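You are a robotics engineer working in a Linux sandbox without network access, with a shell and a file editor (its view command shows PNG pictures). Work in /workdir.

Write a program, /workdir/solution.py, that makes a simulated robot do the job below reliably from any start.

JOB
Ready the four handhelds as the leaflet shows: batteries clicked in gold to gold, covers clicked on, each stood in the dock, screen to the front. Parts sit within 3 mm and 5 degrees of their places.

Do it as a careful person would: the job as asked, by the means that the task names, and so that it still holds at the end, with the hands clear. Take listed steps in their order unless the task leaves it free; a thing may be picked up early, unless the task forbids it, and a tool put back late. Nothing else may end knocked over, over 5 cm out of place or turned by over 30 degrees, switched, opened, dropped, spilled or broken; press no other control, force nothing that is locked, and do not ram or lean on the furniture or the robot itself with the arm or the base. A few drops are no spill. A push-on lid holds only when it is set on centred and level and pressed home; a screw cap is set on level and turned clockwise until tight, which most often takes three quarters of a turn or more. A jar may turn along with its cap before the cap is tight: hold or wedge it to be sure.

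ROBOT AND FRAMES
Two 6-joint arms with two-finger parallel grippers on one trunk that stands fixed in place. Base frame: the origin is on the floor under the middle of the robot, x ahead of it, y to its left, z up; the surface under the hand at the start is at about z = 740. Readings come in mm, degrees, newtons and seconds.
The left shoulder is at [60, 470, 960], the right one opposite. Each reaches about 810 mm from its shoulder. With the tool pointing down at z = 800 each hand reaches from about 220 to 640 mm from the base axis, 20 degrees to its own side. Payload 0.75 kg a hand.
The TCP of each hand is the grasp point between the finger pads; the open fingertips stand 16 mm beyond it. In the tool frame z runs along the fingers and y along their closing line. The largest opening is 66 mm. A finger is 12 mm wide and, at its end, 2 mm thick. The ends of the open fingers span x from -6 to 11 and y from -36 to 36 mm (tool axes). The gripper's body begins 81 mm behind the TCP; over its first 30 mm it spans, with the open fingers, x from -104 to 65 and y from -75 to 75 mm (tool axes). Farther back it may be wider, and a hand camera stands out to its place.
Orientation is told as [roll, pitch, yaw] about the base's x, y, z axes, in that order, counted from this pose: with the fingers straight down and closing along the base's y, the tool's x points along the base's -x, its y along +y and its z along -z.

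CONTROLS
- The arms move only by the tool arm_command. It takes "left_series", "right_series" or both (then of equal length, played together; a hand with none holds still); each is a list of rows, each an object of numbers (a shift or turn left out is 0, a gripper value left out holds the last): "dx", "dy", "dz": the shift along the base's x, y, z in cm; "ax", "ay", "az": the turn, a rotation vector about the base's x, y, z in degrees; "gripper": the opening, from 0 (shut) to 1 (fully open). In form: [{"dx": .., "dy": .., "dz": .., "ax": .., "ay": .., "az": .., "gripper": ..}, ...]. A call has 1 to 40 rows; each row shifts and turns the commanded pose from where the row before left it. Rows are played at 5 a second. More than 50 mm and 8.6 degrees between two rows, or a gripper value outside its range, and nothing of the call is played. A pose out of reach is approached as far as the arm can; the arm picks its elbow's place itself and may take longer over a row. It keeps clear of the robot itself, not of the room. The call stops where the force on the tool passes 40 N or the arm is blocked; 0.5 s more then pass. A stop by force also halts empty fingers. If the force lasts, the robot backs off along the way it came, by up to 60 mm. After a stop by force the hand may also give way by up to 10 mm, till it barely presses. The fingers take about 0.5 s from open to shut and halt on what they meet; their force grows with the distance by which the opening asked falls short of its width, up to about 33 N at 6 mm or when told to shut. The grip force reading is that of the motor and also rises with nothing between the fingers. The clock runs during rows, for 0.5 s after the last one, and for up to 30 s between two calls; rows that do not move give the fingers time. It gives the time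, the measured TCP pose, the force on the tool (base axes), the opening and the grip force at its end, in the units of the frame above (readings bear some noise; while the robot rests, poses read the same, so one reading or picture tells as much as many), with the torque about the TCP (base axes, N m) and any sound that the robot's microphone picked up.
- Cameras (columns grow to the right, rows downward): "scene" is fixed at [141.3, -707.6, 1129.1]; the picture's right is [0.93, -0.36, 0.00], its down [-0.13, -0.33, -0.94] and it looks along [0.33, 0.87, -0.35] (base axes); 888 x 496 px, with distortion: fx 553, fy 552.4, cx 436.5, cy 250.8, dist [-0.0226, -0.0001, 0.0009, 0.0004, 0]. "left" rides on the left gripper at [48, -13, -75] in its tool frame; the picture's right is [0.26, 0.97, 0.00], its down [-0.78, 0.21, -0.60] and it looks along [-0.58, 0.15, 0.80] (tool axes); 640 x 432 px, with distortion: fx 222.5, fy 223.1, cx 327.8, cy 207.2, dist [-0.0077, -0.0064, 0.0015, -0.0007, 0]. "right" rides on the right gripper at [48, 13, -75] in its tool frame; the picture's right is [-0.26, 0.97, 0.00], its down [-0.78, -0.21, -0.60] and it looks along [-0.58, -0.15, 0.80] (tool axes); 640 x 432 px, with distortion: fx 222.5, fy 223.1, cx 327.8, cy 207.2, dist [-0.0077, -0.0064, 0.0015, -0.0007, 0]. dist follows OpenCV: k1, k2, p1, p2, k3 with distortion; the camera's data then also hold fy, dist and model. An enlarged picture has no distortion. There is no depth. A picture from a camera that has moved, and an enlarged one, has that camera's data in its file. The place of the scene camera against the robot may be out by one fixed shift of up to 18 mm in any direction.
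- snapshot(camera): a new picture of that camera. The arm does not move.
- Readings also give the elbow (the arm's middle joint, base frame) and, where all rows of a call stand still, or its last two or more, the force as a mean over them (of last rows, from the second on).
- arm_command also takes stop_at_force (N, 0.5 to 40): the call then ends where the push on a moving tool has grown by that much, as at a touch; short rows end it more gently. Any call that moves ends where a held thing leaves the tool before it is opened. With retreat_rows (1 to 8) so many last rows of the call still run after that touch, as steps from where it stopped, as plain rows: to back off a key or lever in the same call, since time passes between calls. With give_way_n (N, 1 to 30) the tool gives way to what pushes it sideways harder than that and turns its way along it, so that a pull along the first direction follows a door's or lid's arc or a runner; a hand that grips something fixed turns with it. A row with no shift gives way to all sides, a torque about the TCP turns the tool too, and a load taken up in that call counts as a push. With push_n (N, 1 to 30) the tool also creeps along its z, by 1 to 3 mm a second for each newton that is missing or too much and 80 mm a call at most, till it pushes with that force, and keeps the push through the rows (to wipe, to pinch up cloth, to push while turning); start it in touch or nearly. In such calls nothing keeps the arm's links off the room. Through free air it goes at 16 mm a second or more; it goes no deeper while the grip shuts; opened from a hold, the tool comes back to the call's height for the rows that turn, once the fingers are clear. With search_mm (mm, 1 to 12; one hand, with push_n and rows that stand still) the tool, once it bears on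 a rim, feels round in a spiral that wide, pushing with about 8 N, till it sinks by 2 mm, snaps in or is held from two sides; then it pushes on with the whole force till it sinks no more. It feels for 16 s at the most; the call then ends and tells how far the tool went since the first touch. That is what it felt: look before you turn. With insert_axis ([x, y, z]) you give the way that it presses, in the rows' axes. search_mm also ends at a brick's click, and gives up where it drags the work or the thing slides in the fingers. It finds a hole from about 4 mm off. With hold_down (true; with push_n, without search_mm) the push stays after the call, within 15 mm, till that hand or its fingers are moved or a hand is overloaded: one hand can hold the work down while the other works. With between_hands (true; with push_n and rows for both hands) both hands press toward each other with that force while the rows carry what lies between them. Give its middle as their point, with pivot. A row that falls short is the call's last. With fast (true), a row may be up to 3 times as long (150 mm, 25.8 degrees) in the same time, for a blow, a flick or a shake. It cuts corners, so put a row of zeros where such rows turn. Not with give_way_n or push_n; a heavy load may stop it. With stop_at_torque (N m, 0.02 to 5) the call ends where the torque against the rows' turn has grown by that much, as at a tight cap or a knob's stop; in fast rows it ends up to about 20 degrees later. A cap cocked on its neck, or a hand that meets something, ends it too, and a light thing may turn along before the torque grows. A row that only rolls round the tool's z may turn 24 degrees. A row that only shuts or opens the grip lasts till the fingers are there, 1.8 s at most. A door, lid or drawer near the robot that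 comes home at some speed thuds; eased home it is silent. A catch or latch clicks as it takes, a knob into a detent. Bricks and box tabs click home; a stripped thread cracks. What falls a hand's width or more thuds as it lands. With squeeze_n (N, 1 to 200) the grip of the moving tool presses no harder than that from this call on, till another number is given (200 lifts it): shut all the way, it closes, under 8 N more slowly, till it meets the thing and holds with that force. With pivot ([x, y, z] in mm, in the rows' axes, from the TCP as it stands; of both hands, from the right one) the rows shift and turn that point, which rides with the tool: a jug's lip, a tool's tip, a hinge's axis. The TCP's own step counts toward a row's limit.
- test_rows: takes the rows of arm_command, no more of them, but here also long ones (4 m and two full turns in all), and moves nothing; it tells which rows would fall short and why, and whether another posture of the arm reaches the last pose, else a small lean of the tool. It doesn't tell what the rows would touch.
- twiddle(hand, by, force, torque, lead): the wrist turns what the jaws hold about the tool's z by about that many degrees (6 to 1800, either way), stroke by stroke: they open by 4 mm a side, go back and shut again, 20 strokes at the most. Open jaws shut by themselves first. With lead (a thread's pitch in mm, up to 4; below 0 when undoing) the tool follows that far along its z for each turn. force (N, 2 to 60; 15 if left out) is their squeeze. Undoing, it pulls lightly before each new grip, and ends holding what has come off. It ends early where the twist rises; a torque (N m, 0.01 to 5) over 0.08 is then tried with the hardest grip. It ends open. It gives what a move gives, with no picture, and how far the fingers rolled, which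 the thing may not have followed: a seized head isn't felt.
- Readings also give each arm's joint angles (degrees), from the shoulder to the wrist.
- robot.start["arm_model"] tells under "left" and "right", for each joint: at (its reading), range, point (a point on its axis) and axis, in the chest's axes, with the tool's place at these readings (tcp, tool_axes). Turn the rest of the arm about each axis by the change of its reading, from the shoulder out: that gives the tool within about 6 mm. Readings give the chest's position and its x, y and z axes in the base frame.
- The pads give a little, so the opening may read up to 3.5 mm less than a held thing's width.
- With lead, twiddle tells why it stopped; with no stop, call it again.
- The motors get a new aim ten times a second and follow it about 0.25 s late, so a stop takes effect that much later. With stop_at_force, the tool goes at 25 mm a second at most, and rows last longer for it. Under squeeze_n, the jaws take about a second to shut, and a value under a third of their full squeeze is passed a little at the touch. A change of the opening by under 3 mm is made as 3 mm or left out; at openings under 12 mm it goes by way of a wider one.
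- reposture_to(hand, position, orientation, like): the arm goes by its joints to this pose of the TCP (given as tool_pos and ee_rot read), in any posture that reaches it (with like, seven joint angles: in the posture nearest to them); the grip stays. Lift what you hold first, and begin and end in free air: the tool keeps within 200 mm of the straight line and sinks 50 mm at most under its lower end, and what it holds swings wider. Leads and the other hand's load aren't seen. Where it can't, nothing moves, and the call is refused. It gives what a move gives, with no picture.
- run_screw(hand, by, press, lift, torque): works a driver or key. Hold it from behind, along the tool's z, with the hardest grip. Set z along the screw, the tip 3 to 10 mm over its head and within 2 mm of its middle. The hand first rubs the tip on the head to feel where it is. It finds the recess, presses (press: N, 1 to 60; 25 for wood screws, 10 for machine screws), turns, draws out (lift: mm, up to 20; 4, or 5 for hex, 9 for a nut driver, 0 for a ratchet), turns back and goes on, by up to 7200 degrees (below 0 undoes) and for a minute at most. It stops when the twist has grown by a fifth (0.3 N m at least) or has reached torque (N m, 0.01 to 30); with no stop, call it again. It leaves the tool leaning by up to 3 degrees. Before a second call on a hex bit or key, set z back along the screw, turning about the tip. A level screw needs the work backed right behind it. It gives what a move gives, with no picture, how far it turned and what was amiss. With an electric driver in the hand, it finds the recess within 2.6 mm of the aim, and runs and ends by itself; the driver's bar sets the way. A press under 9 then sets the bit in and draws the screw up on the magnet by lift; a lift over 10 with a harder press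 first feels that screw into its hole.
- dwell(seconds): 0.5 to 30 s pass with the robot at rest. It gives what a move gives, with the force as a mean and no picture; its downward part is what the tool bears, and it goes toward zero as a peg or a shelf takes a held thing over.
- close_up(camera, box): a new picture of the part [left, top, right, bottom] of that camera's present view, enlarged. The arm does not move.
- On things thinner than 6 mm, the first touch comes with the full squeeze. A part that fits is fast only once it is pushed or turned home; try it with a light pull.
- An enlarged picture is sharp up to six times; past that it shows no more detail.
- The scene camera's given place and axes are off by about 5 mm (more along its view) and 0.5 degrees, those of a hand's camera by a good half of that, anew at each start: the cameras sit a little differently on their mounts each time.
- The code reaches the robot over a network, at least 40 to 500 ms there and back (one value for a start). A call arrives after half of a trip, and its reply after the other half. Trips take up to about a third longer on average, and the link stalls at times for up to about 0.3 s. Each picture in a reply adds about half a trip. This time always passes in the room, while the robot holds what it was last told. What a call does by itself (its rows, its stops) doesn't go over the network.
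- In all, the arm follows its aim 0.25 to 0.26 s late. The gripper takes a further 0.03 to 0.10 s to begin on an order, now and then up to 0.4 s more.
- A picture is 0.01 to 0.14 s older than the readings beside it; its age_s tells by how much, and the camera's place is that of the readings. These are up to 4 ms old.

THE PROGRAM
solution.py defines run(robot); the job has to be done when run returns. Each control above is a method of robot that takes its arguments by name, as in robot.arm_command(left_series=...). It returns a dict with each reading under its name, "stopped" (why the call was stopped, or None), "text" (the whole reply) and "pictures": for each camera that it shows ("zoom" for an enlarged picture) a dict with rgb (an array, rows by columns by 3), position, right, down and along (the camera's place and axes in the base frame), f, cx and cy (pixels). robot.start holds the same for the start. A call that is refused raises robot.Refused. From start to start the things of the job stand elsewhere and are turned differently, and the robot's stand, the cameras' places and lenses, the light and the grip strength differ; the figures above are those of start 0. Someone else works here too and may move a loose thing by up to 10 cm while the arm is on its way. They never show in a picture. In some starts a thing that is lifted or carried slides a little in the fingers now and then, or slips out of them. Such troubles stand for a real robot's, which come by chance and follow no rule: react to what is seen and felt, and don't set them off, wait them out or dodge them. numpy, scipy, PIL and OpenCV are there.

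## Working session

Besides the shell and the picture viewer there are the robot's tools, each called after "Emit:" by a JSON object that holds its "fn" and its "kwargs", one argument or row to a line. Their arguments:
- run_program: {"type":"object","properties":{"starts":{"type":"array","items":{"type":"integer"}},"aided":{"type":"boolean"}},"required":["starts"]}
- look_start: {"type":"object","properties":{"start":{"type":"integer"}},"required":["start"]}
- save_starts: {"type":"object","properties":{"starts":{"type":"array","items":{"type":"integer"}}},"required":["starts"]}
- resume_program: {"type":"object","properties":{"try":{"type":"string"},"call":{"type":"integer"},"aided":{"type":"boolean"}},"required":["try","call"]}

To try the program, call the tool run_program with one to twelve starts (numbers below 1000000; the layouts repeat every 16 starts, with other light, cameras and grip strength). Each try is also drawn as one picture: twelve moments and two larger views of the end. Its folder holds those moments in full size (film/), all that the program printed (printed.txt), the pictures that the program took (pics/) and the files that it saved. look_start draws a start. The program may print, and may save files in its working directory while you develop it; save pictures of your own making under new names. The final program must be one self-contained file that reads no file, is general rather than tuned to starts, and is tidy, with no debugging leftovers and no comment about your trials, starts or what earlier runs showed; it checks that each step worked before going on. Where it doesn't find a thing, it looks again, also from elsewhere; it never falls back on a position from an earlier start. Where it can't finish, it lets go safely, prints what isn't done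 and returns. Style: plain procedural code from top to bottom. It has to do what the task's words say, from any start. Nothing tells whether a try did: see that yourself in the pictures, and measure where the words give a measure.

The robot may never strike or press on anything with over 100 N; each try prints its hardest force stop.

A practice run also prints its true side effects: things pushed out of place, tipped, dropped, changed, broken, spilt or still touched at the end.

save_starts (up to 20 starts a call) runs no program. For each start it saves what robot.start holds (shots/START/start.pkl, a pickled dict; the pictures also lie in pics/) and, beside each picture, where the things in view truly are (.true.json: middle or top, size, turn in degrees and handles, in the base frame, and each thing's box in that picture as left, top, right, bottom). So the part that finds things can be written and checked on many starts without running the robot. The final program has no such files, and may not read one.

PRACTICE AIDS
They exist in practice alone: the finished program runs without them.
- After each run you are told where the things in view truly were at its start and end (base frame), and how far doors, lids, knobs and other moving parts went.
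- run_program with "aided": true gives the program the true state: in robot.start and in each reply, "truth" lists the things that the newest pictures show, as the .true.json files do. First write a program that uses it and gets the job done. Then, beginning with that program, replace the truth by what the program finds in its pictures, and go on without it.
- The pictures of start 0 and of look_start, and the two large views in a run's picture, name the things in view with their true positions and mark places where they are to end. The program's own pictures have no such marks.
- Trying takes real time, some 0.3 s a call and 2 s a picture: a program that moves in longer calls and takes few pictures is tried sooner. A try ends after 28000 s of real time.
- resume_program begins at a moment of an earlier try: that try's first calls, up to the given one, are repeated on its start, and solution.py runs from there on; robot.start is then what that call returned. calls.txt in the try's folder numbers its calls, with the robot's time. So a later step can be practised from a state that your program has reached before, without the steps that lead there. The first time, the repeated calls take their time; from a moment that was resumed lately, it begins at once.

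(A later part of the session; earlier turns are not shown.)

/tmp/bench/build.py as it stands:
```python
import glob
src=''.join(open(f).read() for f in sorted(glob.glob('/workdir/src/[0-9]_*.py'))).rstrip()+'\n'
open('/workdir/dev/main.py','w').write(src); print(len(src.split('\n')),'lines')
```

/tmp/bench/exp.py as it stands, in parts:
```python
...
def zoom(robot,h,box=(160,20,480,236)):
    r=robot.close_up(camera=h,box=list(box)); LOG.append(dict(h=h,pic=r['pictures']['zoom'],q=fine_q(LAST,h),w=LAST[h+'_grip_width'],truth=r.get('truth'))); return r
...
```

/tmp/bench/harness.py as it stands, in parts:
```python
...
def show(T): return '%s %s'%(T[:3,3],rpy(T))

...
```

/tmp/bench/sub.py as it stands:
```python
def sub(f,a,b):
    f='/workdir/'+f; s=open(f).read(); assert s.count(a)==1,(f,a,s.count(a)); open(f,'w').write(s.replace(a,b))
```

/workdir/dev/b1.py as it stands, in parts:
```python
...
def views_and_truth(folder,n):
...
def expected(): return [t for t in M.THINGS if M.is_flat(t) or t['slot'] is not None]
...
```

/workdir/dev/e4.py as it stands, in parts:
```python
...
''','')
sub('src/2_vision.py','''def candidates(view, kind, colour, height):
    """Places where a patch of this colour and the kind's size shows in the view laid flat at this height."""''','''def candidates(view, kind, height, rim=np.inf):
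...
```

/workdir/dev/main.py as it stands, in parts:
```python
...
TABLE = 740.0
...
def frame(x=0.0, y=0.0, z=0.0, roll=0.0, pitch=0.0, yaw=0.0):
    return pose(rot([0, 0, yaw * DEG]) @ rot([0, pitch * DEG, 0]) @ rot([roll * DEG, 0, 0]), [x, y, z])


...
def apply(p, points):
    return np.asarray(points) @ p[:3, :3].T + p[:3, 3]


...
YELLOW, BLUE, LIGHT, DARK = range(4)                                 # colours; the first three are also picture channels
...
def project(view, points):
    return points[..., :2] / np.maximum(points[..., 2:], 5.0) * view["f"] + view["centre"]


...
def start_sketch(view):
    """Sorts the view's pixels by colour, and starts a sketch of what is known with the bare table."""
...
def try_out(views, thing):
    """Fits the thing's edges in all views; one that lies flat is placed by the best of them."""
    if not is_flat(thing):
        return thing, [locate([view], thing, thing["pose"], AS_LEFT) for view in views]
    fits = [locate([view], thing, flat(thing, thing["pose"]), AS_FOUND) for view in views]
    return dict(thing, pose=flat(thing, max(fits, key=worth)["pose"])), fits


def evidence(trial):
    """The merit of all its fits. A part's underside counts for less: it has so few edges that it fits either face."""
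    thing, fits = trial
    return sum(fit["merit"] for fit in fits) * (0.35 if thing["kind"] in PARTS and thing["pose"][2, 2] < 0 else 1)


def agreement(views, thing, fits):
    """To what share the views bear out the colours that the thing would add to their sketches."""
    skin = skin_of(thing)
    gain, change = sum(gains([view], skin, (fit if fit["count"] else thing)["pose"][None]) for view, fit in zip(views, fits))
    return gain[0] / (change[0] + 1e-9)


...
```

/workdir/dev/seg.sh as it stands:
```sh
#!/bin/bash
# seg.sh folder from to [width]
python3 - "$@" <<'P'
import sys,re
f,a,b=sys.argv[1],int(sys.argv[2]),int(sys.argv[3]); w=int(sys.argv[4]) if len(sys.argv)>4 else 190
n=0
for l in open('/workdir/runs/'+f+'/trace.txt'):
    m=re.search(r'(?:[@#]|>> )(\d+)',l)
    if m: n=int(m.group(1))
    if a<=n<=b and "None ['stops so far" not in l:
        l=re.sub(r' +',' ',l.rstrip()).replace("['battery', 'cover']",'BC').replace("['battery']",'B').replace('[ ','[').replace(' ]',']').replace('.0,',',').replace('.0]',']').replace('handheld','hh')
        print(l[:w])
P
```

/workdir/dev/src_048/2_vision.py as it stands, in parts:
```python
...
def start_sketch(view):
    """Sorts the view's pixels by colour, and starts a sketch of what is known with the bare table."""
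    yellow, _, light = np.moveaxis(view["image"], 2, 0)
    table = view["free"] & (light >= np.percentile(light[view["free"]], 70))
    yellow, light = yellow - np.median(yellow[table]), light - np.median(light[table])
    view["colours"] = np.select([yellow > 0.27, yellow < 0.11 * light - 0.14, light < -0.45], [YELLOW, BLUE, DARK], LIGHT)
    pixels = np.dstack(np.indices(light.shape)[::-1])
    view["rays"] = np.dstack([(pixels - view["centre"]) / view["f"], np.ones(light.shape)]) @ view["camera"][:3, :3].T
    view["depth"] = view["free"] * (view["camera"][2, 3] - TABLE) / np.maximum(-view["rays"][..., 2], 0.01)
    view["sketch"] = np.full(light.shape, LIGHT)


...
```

Emit:
{"fn": "run_program", "kwargs": {
  "starts": [340,341,342,343]
}}

```text
start 340: the program ran to its end; ended at 1425 s after 999 calls; force stops 0; side effects: none; picture: runs/051_start340/film.png
truly, at the start (base frame, mm): charging dock middle [507.0, 63.0, 771.0], turned -77.0 degrees; handheld middle [291.0, 213.0, 750.0], turned -91.0 degrees; handheld middle [277.0, 121.0, 750.0], turned -83.0 degrees; handheld middle [291.0, 37.0, 750.0], turned -88.0 degrees; handheld middle [281.0, -106.0, 750.0], turned -86.0 degrees; battery middle [285.0, 326.0, 747.0], turned -128.0 degrees; battery cover middle [273.0, -211.0, 746.0], turned -87.0 degrees; battery middle [463.0, 433.0, 747.0], turned -112.0 degrees; battery cover middle [397.0, -365.0, 746.0], turned -116.0 degrees; battery middle [512.0, 310.0, 747.0], turned 67.0 degrees; battery cover middle [414.0, -188.0, 746.0], turned -113.0 degrees; battery middle [244.0, 508.0, 747.0], turned 144.0 degrees; battery cover middle [389.0, -285.0, 746.0], turned -90.0 degrees
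truly, at the end (base frame, mm): charging dock middle [507.0, 63.0, 771.0], turned -77.0 degrees; handheld middle [531.0, 23.0, 838.0], turned 103.0 degrees; handheld middle [512.0, 109.0, 838.0], turned 103.0 degrees; handheld middle [551.0, -63.0, 838.0], turned 103.0 degrees; handheld middle [492.0, 195.0, 838.0], turned 103.0 degrees; battery middle [564.0, -60.0, 841.0], turned 103.0 degrees; battery cover middle [568.0, -59.0, 840.0], turned -77.0 degrees; battery middle [524.0, 112.0, 841.0], turned 103.0 degrees; battery cover middle [509.0, 199.0, 840.0], turned -77.0 degrees; battery middle [544.0, 26.0, 841.0], turned 103.0 degrees; battery cover middle [529.0, 112.0, 840.0], turned -77.0 degrees; battery middle [505.0, 198.0, 841.0], turned 103.0 degrees; battery cover middle [548.0, 27.0, 840.0], turned -77.0 degrees
docked 4 calls 999 mishaps []

start 341: the program ran to its end; ended at 1364 s after 1160 calls; force stops 0; side effects: none; picture: runs/051_start341/film.png
truly, at the start (base frame, mm): charging dock middle [560.0, 0.0, 771.0], turned -86.0 degrees; handheld middle [359.0, 168.0, 750.0], turned -88.0 degrees; handheld middle [304.0, 86.0, 750.0], turned -86.0 degrees; handheld middle [313.0, -15.0, 750.0], turned -106.0 degrees; handheld middle [320.0, -112.0, 750.0], turned -94.0 degrees; battery middle [407.0, 264.0, 747.0], turned -5.0 degrees; battery cover middle [278.0, -249.0, 746.0], turned -70.0 degrees; battery middle [544.0, 346.0, 747.0], turned -151.0 degrees; battery cover middle [335.0, -364.0, 746.0], turned -99.0 degrees; battery middle [289.0, 343.0, 747.0], turned 77.0 degrees; battery cover middle [432.0, -207.0, 746.0], turned -164.0 degrees; battery middle [391.0, 497.0, 747.0], turned -179.0 degrees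; battery cover middle [434.0, -355.0, 746.0], turned -75.0 degrees; leaflet middle [764.0, 29.0, 873.0], turned -86.0 degrees
truly, at the end (base frame, mm): charging dock middle [560.0, 0.0, 771.0], turned -86.0 degrees; handheld middle [586.0, -131.0, 838.0], turned 94.0 degrees; handheld middle [579.0, -43.0, 838.0], turned 94.0 degrees; handheld middle [572.0, 45.0, 838.0], turned 94.0 degrees; handheld middle [565.0, 133.0, 838.0], turned 94.0 degrees; battery middle [599.0, -130.0, 841.0], turned 94.0 degrees; battery cover middle [582.0, 134.0, 840.0], turned 94.0 degrees; battery middle [585.0, 46.0, 841.0], turned 94.0 degrees; battery cover middle [603.0, -130.0, 840.0], turned -86.0 degrees; battery middle [578.0, 134.0, 841.0], turned 94.0 degrees; battery cover middle [596.0, -42.0, 840.0], turned -86.0 degrees; battery middle [592.0, -42.0, 841.0], turned 94.0 degrees; battery cover middle [589.0, 46.0, 840.0], turned -86.0 degrees
docked 4 calls 1160 mishaps ['218:the left hand was stopped: stopped in row 17 (left hand): the held thing left the tool; the commanded pose is now the measured one.']

start 342: the program ran to its end; ended at 1131 s after 984 calls; force stops 0; side effects: none; picture: runs/051_start342/film.png
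truly, at the start (base frame, mm): charging dock middle [544.0, 43.0, 771.0], turned -103.0 degrees; handheld middle [329.0, 202.0, 750.0], turned -112.0 degrees; handheld middle [305.0, 56.0, 750.0], turned -89.0 degrees; handheld middle [348.0, -35.0, 750.0], turned -91.0 degrees; handheld middle [346.0, -112.0, 750.0], turned -91.0 degrees; battery middle [256.0, 326.0, 747.0], turned 13.0 degrees; battery cover middle [283.0, -225.0, 746.0], turned 94.0 degrees; battery middle [421.0, 497.0, 747.0], turned -75.0 degrees; battery cover middle [312.0, -324.0, 746.0], turned -75.0 degrees; battery middle [633.0, 302.0, 747.0], turned 84.0 degrees; battery cover middle [377.0, -218.0, 746.0], turned -94.0 degrees; battery middle [369.0, 329.0, 747.0], turned -180.0 degrees; battery cover middle [478.0, -209.0, 746.0], turned -56.0 degrees
truly, at the end (base frame, mm): charging dock middle [544.0, 43.0, 771.0], turned -103.0 degrees; handheld middle [529.0, -89.0, 838.0], turned 77.0 degrees; handheld middle [549.0, -3.0, 838.0], turned 77.0 degrees; handheld middle [589.0, 168.0, 838.0], turned 77.0 degrees; handheld middle [569.0, 83.0, 838.0], turned 77.0 degrees; battery middle [602.0, 165.0, 841.0], turned 77.0 degrees; battery cover middle [566.0, -7.0, 840.0], turned 77.0 degrees; battery middle [562.0, -6.0, 841.0], turned 77.0 degrees; battery cover middle [606.0, 164.0, 840.0], turned -103.0 degrees; battery middle [582.0, 80.0, 841.0], turned 77.0 degrees; battery cover middle [586.0, 79.0, 840.0], turned -103.0 degrees; battery middle [542.0, -92.0, 841.0], turned 77.0 degrees; battery cover middle [546.0, -93.0, 840.0], turned -103.0 degrees
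docked 4 calls 984 mishaps ['53:the battery is not where it was.']

start 343: the program ran to its end; ended at 1295 s after 1057 calls; force stops 0; side effects: none; picture: runs/051_start343/film.png
truly, at the start (base frame, mm): charging dock middle [536.0, 6.0, 771.0], turned -103.0 degrees; handheld middle [299.0, 143.0, 750.0], turned -85.0 degrees; handheld middle [325.0, 11.0, 750.0], turned -95.0 degrees; handheld middle [317.0, -70.0, 750.0], turned -90.0 degrees; handheld middle [328.0, -156.0, 750.0], turned -96.0 degrees; battery middle [526.0, 388.0, 747.0], turned -149.0 degrees; battery cover middle [300.0, -296.0, 746.0], turned -99.0 degrees; battery middle [299.0, 361.0, 747.0], turned 27.0 degrees; battery cover middle [316.0, -422.0, 746.0], turned -63.0 degrees; battery middle [438.0, 264.0, 747.0], turned 129.0 degrees; battery cover middle [560.0, -255.0, 746.0], turned -96.0 degrees; battery middle [322.0, 213.0, 747.0], turned 83.0 degrees; battery cover middle [555.0, -391.0, 746.0], turned -91.0 degrees
truly, at the end (base frame, mm): charging dock middle [536.0, 6.0, 771.0], turned -103.0 degrees; handheld middle [520.0, -127.0, 838.0], turned 77.0 degrees; handheld middle [540.0, -40.0, 838.0], turned 77.0 degrees; handheld middle [560.0, 45.0, 838.0], turned 77.0 degrees; handheld middle [580.0, 131.0, 838.0], turned 77.0 degrees; battery middle [533.0, -130.0, 841.0], turned 77.0 degrees; battery cover middle [597.0, 127.0, 840.0], turned -103.0 degrees; battery middle [593.0, 128.0, 841.0], turned 77.0 degrees; battery cover middle [537.0, -131.0, 840.0], turned -103.0 degrees; battery middle [553.0, -43.0, 841.0], turned 77.0 degrees; battery middle [573.0, 42.0, 841.0], turned 77.0 degrees
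docked 4 calls 1057 mishaps ['53:the battery is not where it was.']
```

```bash
cd /workdir; dmesg 2>/dev/null | tail -5; cat dev/b4.py; cd dev; /usr/bin/time -v python3 b4.py 051_start340 2>&1 | grep -v "^\s" ; python3 - <<'P'
import cv2,glob
print(cv2.imread(sorted(glob.glob('/workdir/runs/051_start340/pics/*zoom.png'))[0]).shape)
P
```

```text
"""benchmark of first surveys against the truth: b4.py folder ..."""
from b1 import *
for f in sys.argv[1:]:
    folder='/workdir/runs/'+f; log=load(folder); M.ARMS.clear(); M.THINGS.clear(); M.GROUND.clear(); M.CLICKED.clear()
    M.start_arms(log[0][2]); V=[]; truth={}; last=None
    for i,(name,kw,r) in enumerate(log):
        if 'left_tool_pos' in r: last=r
        if name=='close_up':
            if kw['box']!=M.SURVEY_BOX: break
            M.take_readings(last); p=with_rgb(r['pictures']['zoom']); V.append(M.make_view(kw['camera'],p))
            for x in r.get('truth') or []: truth[(x['name'],tuple(np.round(np.array(x['centre'])/3)))]=x
    chunks=[V[:14],V[14:28]]; used=[]
    def take(robot,poses): used.append(1); return chunks.pop(0)
    M.take_views=take; hunts=[]; h0=getattr(M,'hunt0',M.hunt); M.hunt0=h0
    def hunt(v,k,*p): hunts.append(k); return h0(v,k,*p)
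    M.hunt=hunt
    t0=time.process_time(); M.survey(None); truth=list(truth.values())
    old=pickle.load(open(folder+'/state%d.pkl'%min(n for n in [int(re.search(r'(\d+)\.pkl',x).group(1)) for x in glob.glob(folder+'/state*.pkl')] if n>0),'rb'))[1]
    d=[];a=[]
    for t in M.THINGS:
        o=min([x for x in old if x['kind']==t['kind']],key=lambda x:M.distance(x['pose'],t['pose'])); d.append(M.distance(o['pose'],t['pose'])); an=M.angle(o['pose'],t['pose']); a.append(min(an,abs(180-an)) if t['kind']=='cover' else an)
    print(f,len(V),len(used),'%.0fs'%(time.process_time()-t0),M.lacking(),hunts,'vs old: %.1f mm %.1f deg'%(max(d),max(a)),flush=True)
    for l in compare(truth): print(l,flush=True)
bash: line 621: /usr/bin/time: No such file or directory
(435, 640, 3)
```

```bash
cd /workdir/dev; cat >> b4.py <<'P'
import resource; print('peak MB',resource.getrusage(resource.RUSAGE_SELF).ru_maxrss/1000)
P
python3 b4.py 051_start340; python3 - <<'P'
import cv2,glob
print({cv2.imread(f).shape for f in sorted(glob.glob('/workdir/runs/051_start340/pics/*zoom.png'))[::6]})
P
```

```text
051_start340 14 1 72s [] [] vs old: 0.0 mm 0.0 deg
peak MB 368.952
{(435, 640, 3)}
```

```bash
cd /workdir; python3 - <<'P'
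import sys; sys.path.insert(0,'dev')
from sub import sub
sub('src/2_vision.py','''    view["colours"] = np.select([yellow > 0.27, yellow < 0.11 * light - 0.14, light < -0.45], [YELLOW, BLUE, DARK], LIGHT)
    pixels = np.dstack(np.indices(light.shape)[::-1])
    view["rays"] = np.dstack([(pixels - view["centre"]) / view["f"], np.ones(light.shape)]) @ view["camera"][:3, :3].T
    view["depth"] = view["free"] * (view["camera"][2, 3] - TABLE) / np.maximum(-view["rays"][..., 2], 0.01)
    view["sketch"] = np.full(light.shape, LIGHT)
''','''    colours = np.select([yellow > 0.27, yellow < 0.11 * light - 0.14, light < -0.45], [YELLOW, BLUE, DARK], LIGHT)
    pixels = np.dstack(np.indices(light.shape)[::-1])
    rays = np.dstack([(pixels - view["centre"]) / view["f"], np.ones(light.shape)]) @ view["camera"][:3, :3].T
    depth = view["free"] * (view["camera"][2, 3] - TABLE) / np.maximum(-rays[..., 2], 0.01)
    view.update(colours=np.uint8(colours), rays=np.float32(rays), depth=np.float32(depth),
                sketch=np.full(light.shape, LIGHT, np.uint8))
''')
P
python3 dev/build.py; cd dev; python3 b4.py 051_start340
```

```text
1840 lines
051_start340 14 1 63s [] [] vs old: 0.0 mm 0.0 deg
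peak MB 238.032
```

Emit:
{"fn": "run_program", "kwargs": {
  "starts": [345,347,350,351,348,349,336,344]
}}

```text
start 345: the program ran to its end; ended at 1423 s after 934 calls; force stops 0; side effects: none; picture: runs/052_start345/film.png
truly, at the start (base frame, mm): charging dock middle [513.0, -15.0, 771.0], turned -83.0 degrees; handheld middle [318.0, 117.0, 750.0], turned -101.0 degrees; handheld middle [343.0, 23.0, 750.0], turned -88.0 degrees; handheld middle [307.0, -63.0, 750.0], turned -99.0 degrees; handheld middle [303.0, -180.0, 750.0], turned -101.0 degrees; battery middle [255.0, 221.0, 747.0], turned 172.0 degrees; battery cover middle [302.0, -280.0, 746.0], turned 83.0 degrees; battery middle [369.0, 221.0, 747.0], turned 167.0 degrees; battery cover middle [282.0, -401.0, 746.0], turned -56.0 degrees; battery middle [514.0, 273.0, 747.0], turned -63.0 degrees; battery cover middle [556.0, -276.0, 746.0], turned -164.0 degrees; battery middle [380.0, 355.0, 747.0], turned 99.0 degrees; battery cover middle [510.0, -433.0, 746.0], turned -85.0 degrees
truly, at the end (base frame, mm): charging dock middle [513.0, -15.0, 771.0], turned -83.0 degrees; handheld middle [534.0, -57.0, 838.0], turned 97.0 degrees; handheld middle [545.0, -144.0, 838.0], turned 97.0 degrees; handheld middle [522.0, 32.0, 838.0], turned 97.0 degrees; handheld middle [511.0, 119.0, 838.0], turned 97.0 degrees; battery middle [558.0, -142.0, 841.0], turned 97.0 degrees; battery cover middle [551.0, -54.0, 840.0], turned 97.0 degrees; battery middle [524.0, 121.0, 841.0], turned 97.0 degrees; battery cover middle [562.0, -142.0, 840.0], turned -83.0 degrees; battery cover middle [539.0, 34.0, 840.0], turned -83.0 degrees; battery middle [547.0, -55.0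, 841.0], turned 97.0 degrees; battery cover middle [528.0, 121.0, 840.0], turned -83.0 degrees
docked 4 calls 934 mishaps []

start 347: the program ran to its end; ended at 1303 s after 954 calls; force stops 0; side effects: none; picture: runs/052_start347/film.png
truly, at the start (base frame, mm): charging dock middle [539.0, 2.0, 771.0], turned -103.0 degrees; handheld middle [337.0, 159.0, 750.0], turned -91.0 degrees; handheld middle [326.0, 79.0, 750.0], turned -89.0 degrees; handheld middle [305.0, -32.0, 750.0], turned -82.0 degrees; handheld middle [352.0, -118.0, 750.0], turned -90.0 degrees; battery middle [387.0, 519.0, 747.0], turned -71.0 degrees; battery cover middle [307.0, -229.0, 746.0], turned -83.0 degrees; battery middle [359.0, 377.0, 747.0], turned -90.0 degrees; battery cover middle [279.0, -359.0, 746.0], turned -98.0 degrees; battery middle [487.0, 345.0, 747.0], turned 139.0 degrees; battery cover middle [455.0, -252.0, 746.0], turned -78.0 degrees; battery middle [456.0, 261.0, 747.0], turned 25.0 degrees; battery cover middle [371.0, -343.0, 746.0], turned 39.0 degrees
truly, at the end (base frame, mm): charging dock middle [539.0, 2.0, 771.0], turned -103.0 degrees; handheld middle [525.0, -131.0, 838.0], turned 77.0 degrees; handheld middle [544.0, -44.0, 838.0], turned 77.0 degrees; handheld middle [563.0, 42.0, 838.0], turned 77.0 degrees; handheld middle [583.0, 128.0, 838.0], turned 77.0 degrees; battery middle [557.0, -47.0, 841.0], turned 77.0 degrees; battery cover middle [561.0, -48.0, 840.0], turned -103.0 degrees; battery middle [595.0, 125.0, 841.0], turned 77.0 degrees; battery cover middle [599.0, 124.0, 840.0], turned -103.0 degrees; battery cover middle [580.0, 38.0, 840.0], turned -103.0 degrees; battery middle [538.0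, -134.0, 841.0], turned 77.0 degrees; battery cover middle [542.0, -135.0, 840.0], turned 77.0 degrees
docked 4 calls 954 mishaps []

start 350: the program ran to its end; ended at 1131 s after 933 calls; force stops 0; side effects: none; picture: runs/052_start350/film.png
truly, at the start (base frame, mm): charging dock middle [485.0, 69.0, 771.0], turned -91.0 degrees; handheld middle [321.0, 301.0, 750.0], turned -121.0 degrees; handheld middle [302.0, 140.0, 750.0], turned -104.0 degrees; handheld middle [335.0, 12.0, 750.0], turned -95.0 degrees; handheld middle [321.0, -67.0, 750.0], turned -90.0 degrees; battery middle [364.0, 463.0, 747.0], turned -118.0 degrees; battery cover middle [250.0, -160.0, 746.0], turned 49.0 degrees; battery middle [280.0, 476.0, 747.0], turned 24.0 degrees; battery cover middle [395.0, -367.0, 746.0], turned -90.0 degrees; battery middle [591.0, 326.0, 747.0], turned 162.0 degrees; battery cover middle [474.0, -249.0, 746.0], turned -80.0 degrees; battery middle [483.0, 387.0, 747.0], turned 16.0 degrees; battery cover middle [372.0, -279.0, 746.0], turned -93.0 degrees; leaflet middle [699.0, 21.0, 873.0], turned -97.0 degrees
truly, at the end (base frame, mm): charging dock middle [485.0, 69.0, 771.0], turned -91.0 degrees; handheld middle [498.0, -64.0, 838.0], turned 89.0 degrees; handheld middle [499.0, 24.0, 838.0], turned 89.0 degrees; handheld middle [500.0, 113.0, 838.0], turned 89.0 degrees; handheld middle [502.0, 201.0, 838.0], turned 89.0 degrees; battery middle [511.0, -64.0, 841.0], turned 89.0 degrees; battery middle [515.0, 201.0, 841.0], turned 89.0 degrees; battery cover middle [518.0, 112.0, 840.0], turned -91.0 degrees; battery middle [514.0, 112.0, 841.0], turned 89.0 degrees; battery cover middle [519.0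, 201.0, 840.0], turned -91.0 degrees; battery middle [512.0, 24.0, 841.0], turned 89.0 degrees; battery cover middle [515.0, -64.0, 840.0], turned -91.0 degrees
docked 4 calls 933 mishaps []

start 351: the program ran to its end; ended at 1230 s after 953 calls; force stops 0; side effects: none; picture: runs/052_start351/film.png
truly, at the start (base frame, mm): charging dock middle [490.0, -78.0, 771.0], turned -86.0 degrees; handheld middle [331.0, 121.0, 750.0], turned -98.0 degrees; handheld middle [311.0, 27.0, 750.0], turned -92.0 degrees; handheld middle [299.0, -62.0, 750.0], turned -82.0 degrees; handheld middle [262.0, -178.0, 750.0], turned -87.0 degrees; battery middle [475.0, 175.0, 747.0], turned -43.0 degrees; battery cover middle [261.0, -278.0, 746.0], turned -99.0 degrees; battery middle [303.0, 390.0, 747.0], turned 138.0 degrees; battery cover middle [231.0, -397.0, 746.0], turned 130.0 degrees; battery middle [299.0, 277.0, 747.0], turned 14.0 degrees; battery cover middle [358.0, -311.0, 746.0], turned 118.0 degrees; battery middle [622.0, 292.0, 747.0], turned -178.0 degrees; battery cover middle [478.0, -402.0, 746.0], turned -79.0 degrees; leaflet middle [709.0, -68.0, 873.0], turned -88.0 degrees
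truly, at the end (base frame, mm): charging dock middle [490.0, -78.0, 771.0], turned -86.0 degrees; handheld middle [508.0, -120.0, 838.0], turned 94.0 degrees; handheld middle [515.0, -208.0, 838.0], turned 94.0 degrees; handheld middle [495.0, 55.0, 838.0], turned 94.0 degrees; handheld middle [502.0, -32.0, 838.0], turned 94.0 degrees; battery middle [528.0, -207.0, 841.0], turned 94.0 degrees; battery cover middle [525.0, -118.0, 840.0], turned -86.0 degrees; battery middle [508.0, 56.0, 841.0], turned 94.0 degrees; battery cover middle [519.0, -31.0, 840.0], turned -86.0 degrees; battery middle [521.0, -119.0, 841.0], turned 94.0 degrees; battery cover middle [512.0, 57.0, 840.0], turned 94.0 degrees; battery middle [515.0, -31.0, 841.0], turned 94.0 degrees; battery cover middle [532.0, -206.0, 840.0], turned -86.0 degrees
docked 4 calls 953 mishaps ['196:the battery is not where it was.']

start 348: the program ran to its end; ended at 3006 s after 1806 calls; force stops 0; side effects: none; picture: runs/052_start348/film.png
truly, at the start (base frame, mm): charging dock middle [643.0, 102.0, 771.0], turned -102.0 degrees; handheld middle [432.0, 270.0, 750.0], turned -80.0 degrees; handheld middle [450.0, 170.0, 750.0], turned -80.0 degrees; handheld middle [428.0, 69.0, 750.0], turned -90.0 degrees; handheld middle [411.0, -49.0, 750.0], turned -114.0 degrees; battery middle [460.0, 608.0, 747.0], turned 71.0 degrees; battery cover middle [419.0, -161.0, 746.0], turned -94.0 degrees; battery middle [360.0, 589.0, 747.0], turned 50.0 degrees; battery cover middle [428.0, -270.0, 746.0], turned -110.0 degrees; battery middle [675.0, 344.0, 747.0], turned -107.0 degrees; battery cover middle [643.0, -180.0, 746.0], turned 38.0 degrees; battery middle [558.0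, 417.0, 747.0], turned 23.0 degrees; battery cover middle [622.0, -276.0, 746.0], turned -66.0 degrees
truly, at the end (base frame, mm): charging dock middle [643.0, 102.0, 771.0], turned -102.0 degrees; handheld middle [434.0, 271.0, 750.0], turned -80.0 degrees; handheld middle [449.0, 173.0, 750.0], turned -79.0 degrees; handheld middle [429.0, 70.0, 750.0], turned -90.0 degrees; handheld middle [412.0, -49.0, 750.0], turned -114.0 degrees; battery middle [435.0, 70.0, 762.0], turned -90.0 degrees; battery cover middle [440.0, 272.0, 766.0], turned 100.0 degrees; battery middle [440.0, 272.0, 762.0], turned -80.0 degrees; battery cover middle [455.0, 174.0, 766.0], turned -79.0 degrees; battery middle [418.0, -51.0, 762.0], turned -114.0 degrees; battery cover middle [550.0, -201.0, 746.0], turned 39.0 degrees; battery cover middle [418.0, -51.0, 766.0], turned -114.0 degrees; leaflet middle [866.0, -13.0, 873.0], turned -95.0 degrees
docked 0 calls 1806 mishaps ['123:the left hand was stopped: stopped in row 1 (left hand): the held thing left the tool; the commanded pose is now the measured one.', '602:the cover is not where it was.', '652:the cover is not where it was.', '728:the cover is not where it was.', '803:the cover is not where it was.', '892:the cover is not where it was.', '984:the cover is not where it was.', '1074:the cover is not where it was.', '1163:the cover is not where it was.', '1252:the cover is not where it was.', '1342:the cover is not where it was.', '1432:the cover is not where it was.', '1521:the cover is not where it was.', '1611:the cover is not where it was.', '1700:the cover is not where it was.', '1791:the cover is not where it was.']

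start 349: the program ran to its end; ended at 1080 s after 971 calls; force stops 0; side effects: none; picture: runs/052_start349/film.png
truly, at the start (base frame, mm): charging dock middle [593.0, -52.0, 771.0], turned -94.0 degrees; handheld middle [377.0, 164.0, 750.0], turned -93.0 degrees; handheld middle [392.0, 33.0, 750.0], turned 91.0 degrees; handheld middle [396.0, -72.0, 750.0], turned -89.0 degrees; handheld middle [375.0, -183.0, 750.0], turned -73.0 degrees; battery middle [406.0, 411.0, 747.0], turned -113.0 degrees; battery cover middle [329.0, -302.0, 746.0], turned -15.0 degrees; battery middle [323.0, 402.0, 747.0], turned -155.0 degrees; battery cover middle [382.0, -438.0, 746.0], turned -83.0 degrees; battery middle [386.0, 246.0, 747.0], turned 170.0 degrees; battery cover middle [524.0, -287.0, 746.0], turned -85.0 degrees; battery middle [618.0, 336.0, 747.0], turned -3.0 degrees; battery cover middle [595.0, -394.0, 746.0], turned -112.0 degrees
truly, at the end (base frame, mm): charging dock middle [593.0, -52.0, 771.0], turned -94.0 degrees; handheld middle [599.0, -185.0, 838.0], turned 86.0 degrees; handheld middle [605.0, -97.0, 838.0], turned 86.0 degrees; handheld middle [618.0, 79.0, 838.0], turned 86.0 degrees; handheld middle [612.0, -9.0, 838.0], turned 86.0 degrees; battery middle [618.0, -98.0, 841.0], turned 86.0 degrees; battery cover middle [616.0, -186.0, 840.0], turned -94.0 degrees; battery middle [631.0, 78.0, 841.0], turned 86.0 degrees; battery cover middle [629.0, -10.0, 840.0], turned 86.0 degrees; battery middle [612.0, -186.0, 841.0], turned 86.0 degrees; battery cover middle [635.0, 78.0, 840.0], turned -94.0 degrees; battery cover middle [622.0, -99.0, 840.0], turned -94.0 degrees
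docked 4 calls 971 mishaps []

start 336: the program ran to its end; ended at 1187 s after 1013 calls; force stops 0; side effects: none; picture: runs/052_start336/film.png
truly, at the start (base frame, mm): charging dock middle [588.0, 170.0, 771.0], turned 107.0 degrees; handheld middle [389.0, 276.0, 750.0], turned -90.0 degrees; handheld middle [365.0, 189.0, 750.0], turned -98.0 degrees; handheld middle [373.0, 78.0, 750.0], turned -81.0 degrees; handheld middle [351.0, -26.0, 750.0], turned -80.0 degrees; battery middle [681.0, 438.0, 747.0], turned -147.0 degrees; battery cover middle [340.0, -123.0, 746.0], turned 48.0 degrees; battery middle [568.0, 600.0, 747.0], turned 7.0 degrees; battery cover middle [356.0, -265.0, 746.0], turned -53.0 degrees; battery middle [402.0, 398.0, 747.0], turned -84.0 degrees; battery cover middle [504.0, -151.0, 746.0], turned -159.0 degrees; battery middle [356.0, 622.0, 747.0], turned 168.0 degrees; battery cover middle [598.0, -190.0, 746.0], turned -91.0 degrees
truly, at the end (base frame, mm): charging dock middle [588.0, 170.0, 771.0], turned 107.0 degrees; handheld middle [587.0, 123.0, 838.0], turned -73.0 degrees; handheld middle [560.0, 207.0, 838.0], turned -73.0 degrees; handheld middle [534.0, 291.0, 838.0], turned -73.0 degrees; handheld middle [613.0, 40.0, 838.0], turned -73.0 degrees; battery middle [521.0, 287.0, 841.0], turned -73.0 degrees; battery cover middle [543.0, 202.0, 840.0], turned -73.0 degrees; battery cover middle [570.0, 118.0, 840.0], turned 107.0 degrees; battery middle [547.0, 203.0, 841.0], turned -73.0 degrees; battery cover middle [596.0, 34.0, 840.0], turned 108.0 degrees; battery middle [574.0, 119.0, 841.0], turned -73.0 degrees; battery cover middle [517.0, 286.0, 840.0], turned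 107.0 degrees
docked 4 calls 1013 mishaps ['239:the battery is not where it was.']

start 344: the program ran to its end; ended at 1398 s after 1108 calls; force stops 0; side effects: none; picture: runs/052_start344/film.png
truly, at the start (base frame, mm): charging dock middle [475.0, -6.0, 771.0], turned -95.0 degrees; handheld middle [299.0, 232.0, 750.0], turned -97.0 degrees; handheld middle [272.0, 91.0, 750.0], turned -70.0 degrees; handheld middle [312.0, -35.0, 750.0], turned -88.0 degrees; handheld middle [264.0, -143.0, 750.0], turned -87.0 degrees; battery middle [316.0, 324.0, 747.0], turned -142.0 degrees; battery cover middle [242.0, -241.0, 746.0], turned -91.0 degrees; battery middle [205.0, 376.0, 747.0], turned 37.0 degrees; battery cover middle [265.0, -356.0, 746.0], turned -100.0 degrees; battery middle [516.0, 252.0, 747.0], turned -174.0 degrees; battery cover middle [416.0, -252.0, 746.0], turned -101.0 degrees; battery middle [409.0, 533.0, 747.0], turned 56.0 degrees; battery cover middle [391.0, -364.0, 746.0], turned -114.0 degrees; leaflet middle [704.0, 92.0, 873.0], turned -84.0 degrees
truly, at the end (base frame, mm): charging dock middle [475.0, -6.0, 771.0], turned -95.0 degrees; handheld middle [478.0, -139.0, 838.0], turned 85.0 degrees; handheld middle [486.0, -52.0, 838.0], turned 85.0 degrees; handheld middle [501.0, 125.0, 838.0], turned 85.0 degrees; handheld middle [494.0, 37.0, 838.0], turned 85.0 degrees; battery middle [491.0, -141.0, 841.0], turned 85.0 degrees; battery middle [507.0, 36.0, 841.0], turned 85.0 degrees; battery middle [515.0, 123.0, 841.0], turned 85.0 degrees; battery cover middle [519.0, 123.0, 840.0], turned -95.0 degrees; battery middle [499.0, -53.0, 841.0], turned 85.0 degrees; battery cover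 middle [495.0, -141.0, 840.0], turned -95.0 degrees
docked 4 calls 1108 mishaps ['120:the left hand was stopped: stopped in row 9 (left hand): the held thing left the tool; the commanded pose is now the measured one.', '238:the left hand was stopped: stopped in row 3 (left hand): the held thing left the tool; the commanded pose is now the measured one.']
```

```bash
cd /workdir; dev/seg.sh 052_start348 530 900 170 | grep -v "approach\|stands\|pick @\| hh B.* None\| dock \[\] None" | head -90
```

```text
 see #535 cover [] 136/1.00 moved [0. 0. -0.] [0.3 0.1 0.1] at [442.7 66.3 789.] [0.6 0.3 179.5]
 see #535 hh B 58/0.98 moved [-0.1 0. -0.] [-0. -0. -0.] at [436.9 65.7 750.7] [0.1 -0.7 -90.9]
 press @542 6 [1.9 2.5 -1.2] F [-2.4 -2.5 7.3] False
move_part @545 t=837 left [0. -4.9 12.6] [180. -10. 90.] cover[444.4 68. 775.3] hh[446. 268.8 750.] [0. 6. 16.3] [0. 0. 0.]
 see #550 cover [] 150/1.00 moved [-1.5 -2.4 -0.5] [0.5 0.2 -0.1] at [445.9 70.3 774.8] [0.8 0.4 178.9]
 see #559 cover [] 150/1.00 moved [0.1 -0.4 -0.1] [-0. -0.1 0.] at [445.8 70.7 774.8] [0.7 0.3 178.9]
 see #568 cover [] 136/1.00 moved [3.1 0.1 -0.2] [-0.2 0.1 0.1] at [439.2 73.5 799.2] [-0.1 -0.4 178.8]
fit_part @569 t=880 left cover[450.1 267.6 803.6] hh[446. 268.8 750.] [0. 6. 16.3] [0. 0. 0.]
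 see #571 cover [] 136/1.00 moved [0. -0. -0.2] [-0.1 -0.1 -0.1] at [450.2 267.7 803.8] [-0.8 0.1 -80.8]
 see #571 hh B 69/1.00 moved [-0.5 -0.9 -1.1] [0.6 -0.1 0.] at [445. 269.2 748.9] [0.6 -0.1 -80.8]
 see #578 cover [] 136/1.00 moved [-0. 0. -0.] [0.1 -0.1 0.] at [449.7 271.3 786.4] [0.5 -0. -80.7]
 see #578 hh B 90/1.00 moved [-0.2 -0.3 0.6] [0.2 -0. 0.1] at [444.7 269.3 749.5] [0.8 -0.1 -80.7]
 press @588 9 [1.2 0.1 0.2] F [0.3 0.1 10.4] False
 >> 592 None ['heard: snap']
 press @592 32 [1.2 0.9 -0.6] F [-3.4 2.3 21.] True
 see #597 hh BC 301/1.00 moved [0.3 0.8 -0.4] [-0.4 -0.1 0.] at [445.5 269.2 749.1] [0.4 -0.2 -80.7]
drag @597 t=912 right cover[652.2 -185.5 746.2] [-6.9 -5.6 -19.2] [0. 36. 38.7]
 see #602 cover [] 70/0.47 70/0.47 moved [-3.7 -1.3 -1.] [-0.3 -0.1 1.4] at [652.2 -185.5 746.2] [180. 0. 38.7]
Looking the table over again: the cover is not where it was.
withdraw @602 t=930
survey @603 t=937
found in 2s []
 cover [] None False [652.4 -185.7 746.2] [180. 0. 38.8]
drag @648 t=1012 right cover[652.4 -185.7 746.2] [-6.9 -5.6 -19.2] [0. 36. 38.8]
 see #652 cover [] 69/0.46 69/0.46 moved [-3.6 -1.4 -1.] [-0.3 -0.1 1.4] at [652.4 -185.7 746.2] [180. 0. 38.8]
Looking the table over again: the cover is not where it was.
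withdraw @652 t=1023
survey @653 t=1030
found in 3s []
 cover [] None False [652.9 -185.9 746.2] [180. 0. 39.2]
drag @698 t=1105 right cover[652.9 -185.9 746.2] [-6.9 -5.6 -19.2] [0. 36. 39.2]
 see #702 cover [] 70/0.47 70/0.47 moved [-3.8 -2.1 -1.1] [-0.3 -0.1 1.8] at [652.9 -185.9 746.2] [180. 0. 39.2]
 press @715 7 [0.8 0.4 2.4] F [1.1 1.6 8.4] False
 see #728 cover [] 70/0.47 70/0.47 moved [-0.5 0.4 -0.7] [-0.3 0.1 -0.2] at [534.4 -205. 746.2] [180. 0. 39.2]
Looking the table over again: the cover is not where it was.
withdraw @728 t=1151
survey @729 t=1159
found in 2s []
 cover [] None False [536.1 -205.7 746.2] [180. 0. 39.1]
turn_over @774 t=1234 right [0. -10. -12.5] [0. 0. -90.] [0. 12. 13.8] [-180. 10. -90.] cover[536.1 -205.7 746.2]
 see #778 cover [] 76/0.57 moved [-1.8 -0.4 -0.5] [0. -0.1 -0.3] at [534.6 -206.5 746.7] [-180. 0.1 39.4]
 see #787 cover [] 76/0.57 moved [-0. -0.2 0.] [0. -0. 0.1] at [534.4 -206.4 746.7] [-179.9 0.1 39.3]
 see #798 cover [] 64/0.55 moved [-0.7 -0.1 0.3] [-0.2 -0. -0.5] at [531.4 -208. 773.6] [-179.8 1.6 40.]
hand_over @798 t=1270 right [0. 12. 13.8] [-180. 10. -90.]
 see #803 cover [] 74/0.47 75/0.48 moved [0.6 6.1 -6.7] [-4.5 0.7 0.3] at [443.4 -0.8 911.1] [-90.8 0.2 0.1]
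Looking the table over again: the cover is not where it was.
withdraw @803 t=1283
set_down @805 t=1290 right
 press @815 6 [1.1 0.4 0.1] F [-2.8 -2. 6.1] False
survey @818 t=1309
found in 2s []
 cover [] None False [537.8 -206.3 746.2] [180. 0. 38.9]
turn_over @864 t=1388 right [0. -10. -12.5] [0. 0. -90.] [0. 12. 13.8] [-180. 10. -90.] cover[537.8 -206.3 746.2]
 see #868 cover [] 76/0.57 moved [-2.1 -0.8 -0.5] [0. -0.1 -0.2] at [535.7 -207. 746.8] [-180. 0.1 39.]
 see #877 cover [] 76/0.57 moved [0.1 -0.2 0.] [0. -0. 0.] at [535.6 -206.8 746.7] [-180. 0.2 39.]
 see #887 cover [] 64/0.55 moved [-0.9 0.2 0.3] [-0.2 0. -0.4] at [533.4 -209.3 774.5] [179.8 1.4 39.6]
hand_over @887 t=1424 right [0. 12. 13.8] [-180. 10. -90.]
 see #892 cover [] 69/0.44 72/0.46 moved [0.5 6.2 -6.9] [-4.2 0.7 0.3] at [443.4 -1. 909.6] [-90.7 0.6 0.1]
Looking the table over again: the cover is not where it was.
withdraw @892 t=1436
set_down @894 t=1443 right
```

```bash
cd /workdir; dev/seg.sh 052_start348 0 180 170 | grep -v "approach\|stands\|pick @\| see \|press" | head -50; cat dev/b5.py
```

```text
survey @0 t=0
found in 28s []
 dock [] None False [652.8 102.1 749.] [0. 0. -102.]
 hh [] None False [435.2 70. 750.] [0. 0. -90.7]
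 hh [] None False [458.8 171.2 750.] [0. 0. -79.8]
 hh [] None False [418.1 -46.8 750.] [0. 0. -114.6]
 hh [] None False [442.2 272.5 750.] [0. 0. -80.4]
 battery [] None False [569.2 417.9 747.] [0. 0. 23.6]
 battery [] None False [470.9 611.6 747.] [0. 0. 71.5]
 battery [] None False [686.4 345.8 747.] [0. 0. -107.7]
 battery [] None False [370.9 591.1 747.] [0. 0. 50.5]
 cover [] None False [436.5 -272.5 746.2] [0. 0. 70.2]
 cover [] None False [428.2 -161.4 746.2] [0. 0. 85.7]
 cover [] None False [630.3 -275.5 746.2] [0. 0. 114.9]
 cover [] None False [651.5 -180.8 746.2] [0. 0. 38.3]
move_part @48 t=83 left [0. 3. 16.] [-180. 0. -90.] battery[376.5 589.9 747.] hh[445.1 268.2 750.] [0. 6. 12.] [0. 0. 0.]
fit_part @73 t=154 left battery[449.3 272.6 807.9] hh[445.1 268.2 750.] [0. 6. 12.] [0. 0. 0.]
 >> 94 None ['heard: snap']
move_part @99 t=184 left [0. 3. 16.] [-180. 0. -90.] battery[573.5 414.1 747.] hh[461.4 167.4 750.] [0. 6. 12.] [0. 0. 0.]
 >> 123 stopped in row 1 (left hand): the held thing left the tool; the commanded pose is now the measured one []
Looking the table over again: the left hand was stopped: stopped in row 1 (left hand): the held thing left the tool; the commanded pose is now the measured one.
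withdraw @123 t=218
survey @127 t=227
found in 14s []
 dock [] None False [654.7 96. 749.] [0. 0. -102.3]
 hh B None False [446. 268.8 750.] [0. 0. -80.9]
 hh [] None False [437.6 65.9 750.] [0. 0. -91.5]
 hh [] None False [461.2 167.6 750.] [0. 0. -80.4]
 hh [] None False [421. -51.2 750.] [0. 0. -114.8]
 battery [] None False [572.6 415.7 747.] [0. 0. 29.9]
 battery [] None False [478.4 607. 747.] [0. 0. 71.1]
 battery [] None False [690.8 338.3 747.] [0. 0. -108.3]
 cover [] None False [433.1 -275.2 746.2] [0. 0. 69.9]
 cover [] None False [428.1 -163.9 746.2] [0. 0. 85.8]
 cover [] None False [630.3 -284. 746.2] [0. 0. 114.]
 cover [] None False [652.2 -185.5 746.2] [180. 0. 38.7]
move_part @173 t=304 left [0. 3. 16.] [-180. 0. -90.] battery[572.6 415.7 747.] hh[461.2 167.6 750.] [0. 6. 12.] [0. 0. 0.]
"""debug of a first survey: b5.py folder [views]"""
from b2 import *
from b6 import first
f=sys.argv[1]; V,old=first(f)
M.sight_small_things(V,M.LEVEL); E=[s['thing'] for v in V for s in v['sightings']]
print([(t['kind'],t['pose'][:2,3].round()) for t in E])
os.environ['ALL']='1'; debug()
M.find_things(V,E,[150,150,35]); print(M.lacking())
if sys.argv[2:]: picture(V,map(int,sys.argv[2:]))
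pickle.dump((M.ARMS,M.THINGS,V),open('/tmp/%s.pkl'%f,'wb'))
```

```bash
cd /workdir/dev; cat b2.py; cat > b10.py <<'P'
"""fits of one kind near a place in every view of a later survey: b10.py folder:n kind x y"""
from b1 import *
f,n=sys.argv[1].split(':'); kind=sys.argv[2]; xy=np.array(sys.argv[3:5],float)
V,truth=views_and_truth('/workdir/runs/'+f,int(n)); E=expected()
t=min([t for t in E if t['kind']==kind],key=lambda t:np.linalg.norm(t['pose'][:2,3]-xy))
M.THINGS[:]=[x for x in M.THINGS if x is not t]
for v in V: M.start_sketch(v)
for turn in (M.frame(),M.OVER):
    th,fits=M.try_out(V[:14],dict(t,pose=t['pose']@turn))
    print(show(th['pose']),[(k,f['count'],round(f['share'],2),f['good']) for k,f in enumerate(fits) if f['count']],'ev %.0f'%M.evidence((th,fits)),'agr %.2f'%M.agreement(V[:14],th,fits))
ims=[]
for v in V[:14]:
    p=M.project(v,M.apply(M.inv(v['camera']),t['pose'][:3,3]))
    if 0<p[0]<640 and 0<p[1]<435:
        im=cv2.copyMakeBorder(np.ascontiguousarray(v['rgb'][...,::-1]),80,80,80,80,0); u,w=p.astype(int); ims.append(cv2.resize(im[w:w+160,u:u+160],(320,320)))
cv2.imwrite('v.png',np.hstack(ims))
P
python3 b10.py 052_start348:127 cover 652 -185
```

```text
from b1 import *
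def debug():
    c0=M.climb; a0=M.accept
    def climb(views,skin,poses):
        t0=time.process_time(); r=c0(views,skin,poses); g,c=M.gains(views,skin,r[None]); print('  climb',len(skin[0]),poses[0][:3,3],'->',show(r),'gain %.0f agr %.2f'%(g[0]*1e5,g[0]/(c[0]+1e-9)),'%.1fs'%(time.process_time()-t0)); return r
    def accept(views,sup,*a):
        if sys._getframe(1).f_code.co_name=='hunt' or os.environ.get('ALL'):
            for t in sup:
                t2,f=M.try_out(views,t); print('     try',t['kind'],show(t2['pose']),'worth %.0f sum %.0f agr %.2f'%(max(map(M.worth,f)),M.evidence((t2,f)),M.agreement(views,t2,f)))
        return a0(views,sup,*a)
    M.climb=climb; M.accept=accept
def picture(V,ks):
    PAL=np.array([[0,220,255],[255,80,0],[255,255,255],[60,60,60]],np.uint8); ims=[]
    for k in ks:
        v=V[k]; ims.append(np.hstack([v['rgb'][...,::-1],PAL[v['colours']]*v['free'][...,None],PAL[v['sketch']]]))
    cv2.imwrite('/workdir/dev/v.png',np.vstack(ims))
if __name__=='__main__':
    debug(); f,n=sys.argv[1].split(':'); V,truth=views_and_truth('/workdir/runs/'+f,int(n)); E=expected()
    M.find_things(V[:14],E,[150,150]); print(M.lacking()); print('\n'.join(compare(truth)))
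    print([(x['name'],x['centre'],x['tilt']) for x in truth if x['name'] in ('battery','battery cover')])
    if sys.argv[2:]: picture(V,map(int,sys.argv[2:]))
[ 650.7 -186.5  746.2] [ 0.   0.  37.6] [(5, np.int64(84), np.float64(0.54), np.False_), (9, np.int64(86), np.float64(0.64), np.False_), (11, np.int64(63), np.float64(0.4), np.False_), (12, np.int64(58), np.float64(0.37), np.False_)] ev 78 agr 0.93
[ 652.1 -185.5  746.2] [-180.     0.  -141.9] [(5, np.int64(100), np.float64(0.75), np.True_), (9, np.int64(65), np.float64(0.77), np.True_), (11, np.int64(118), np.float64(0.88), np.True_), (12, np.int64(100), np.float64(0.75), np.True_)] ev 85 agr 0.87
```

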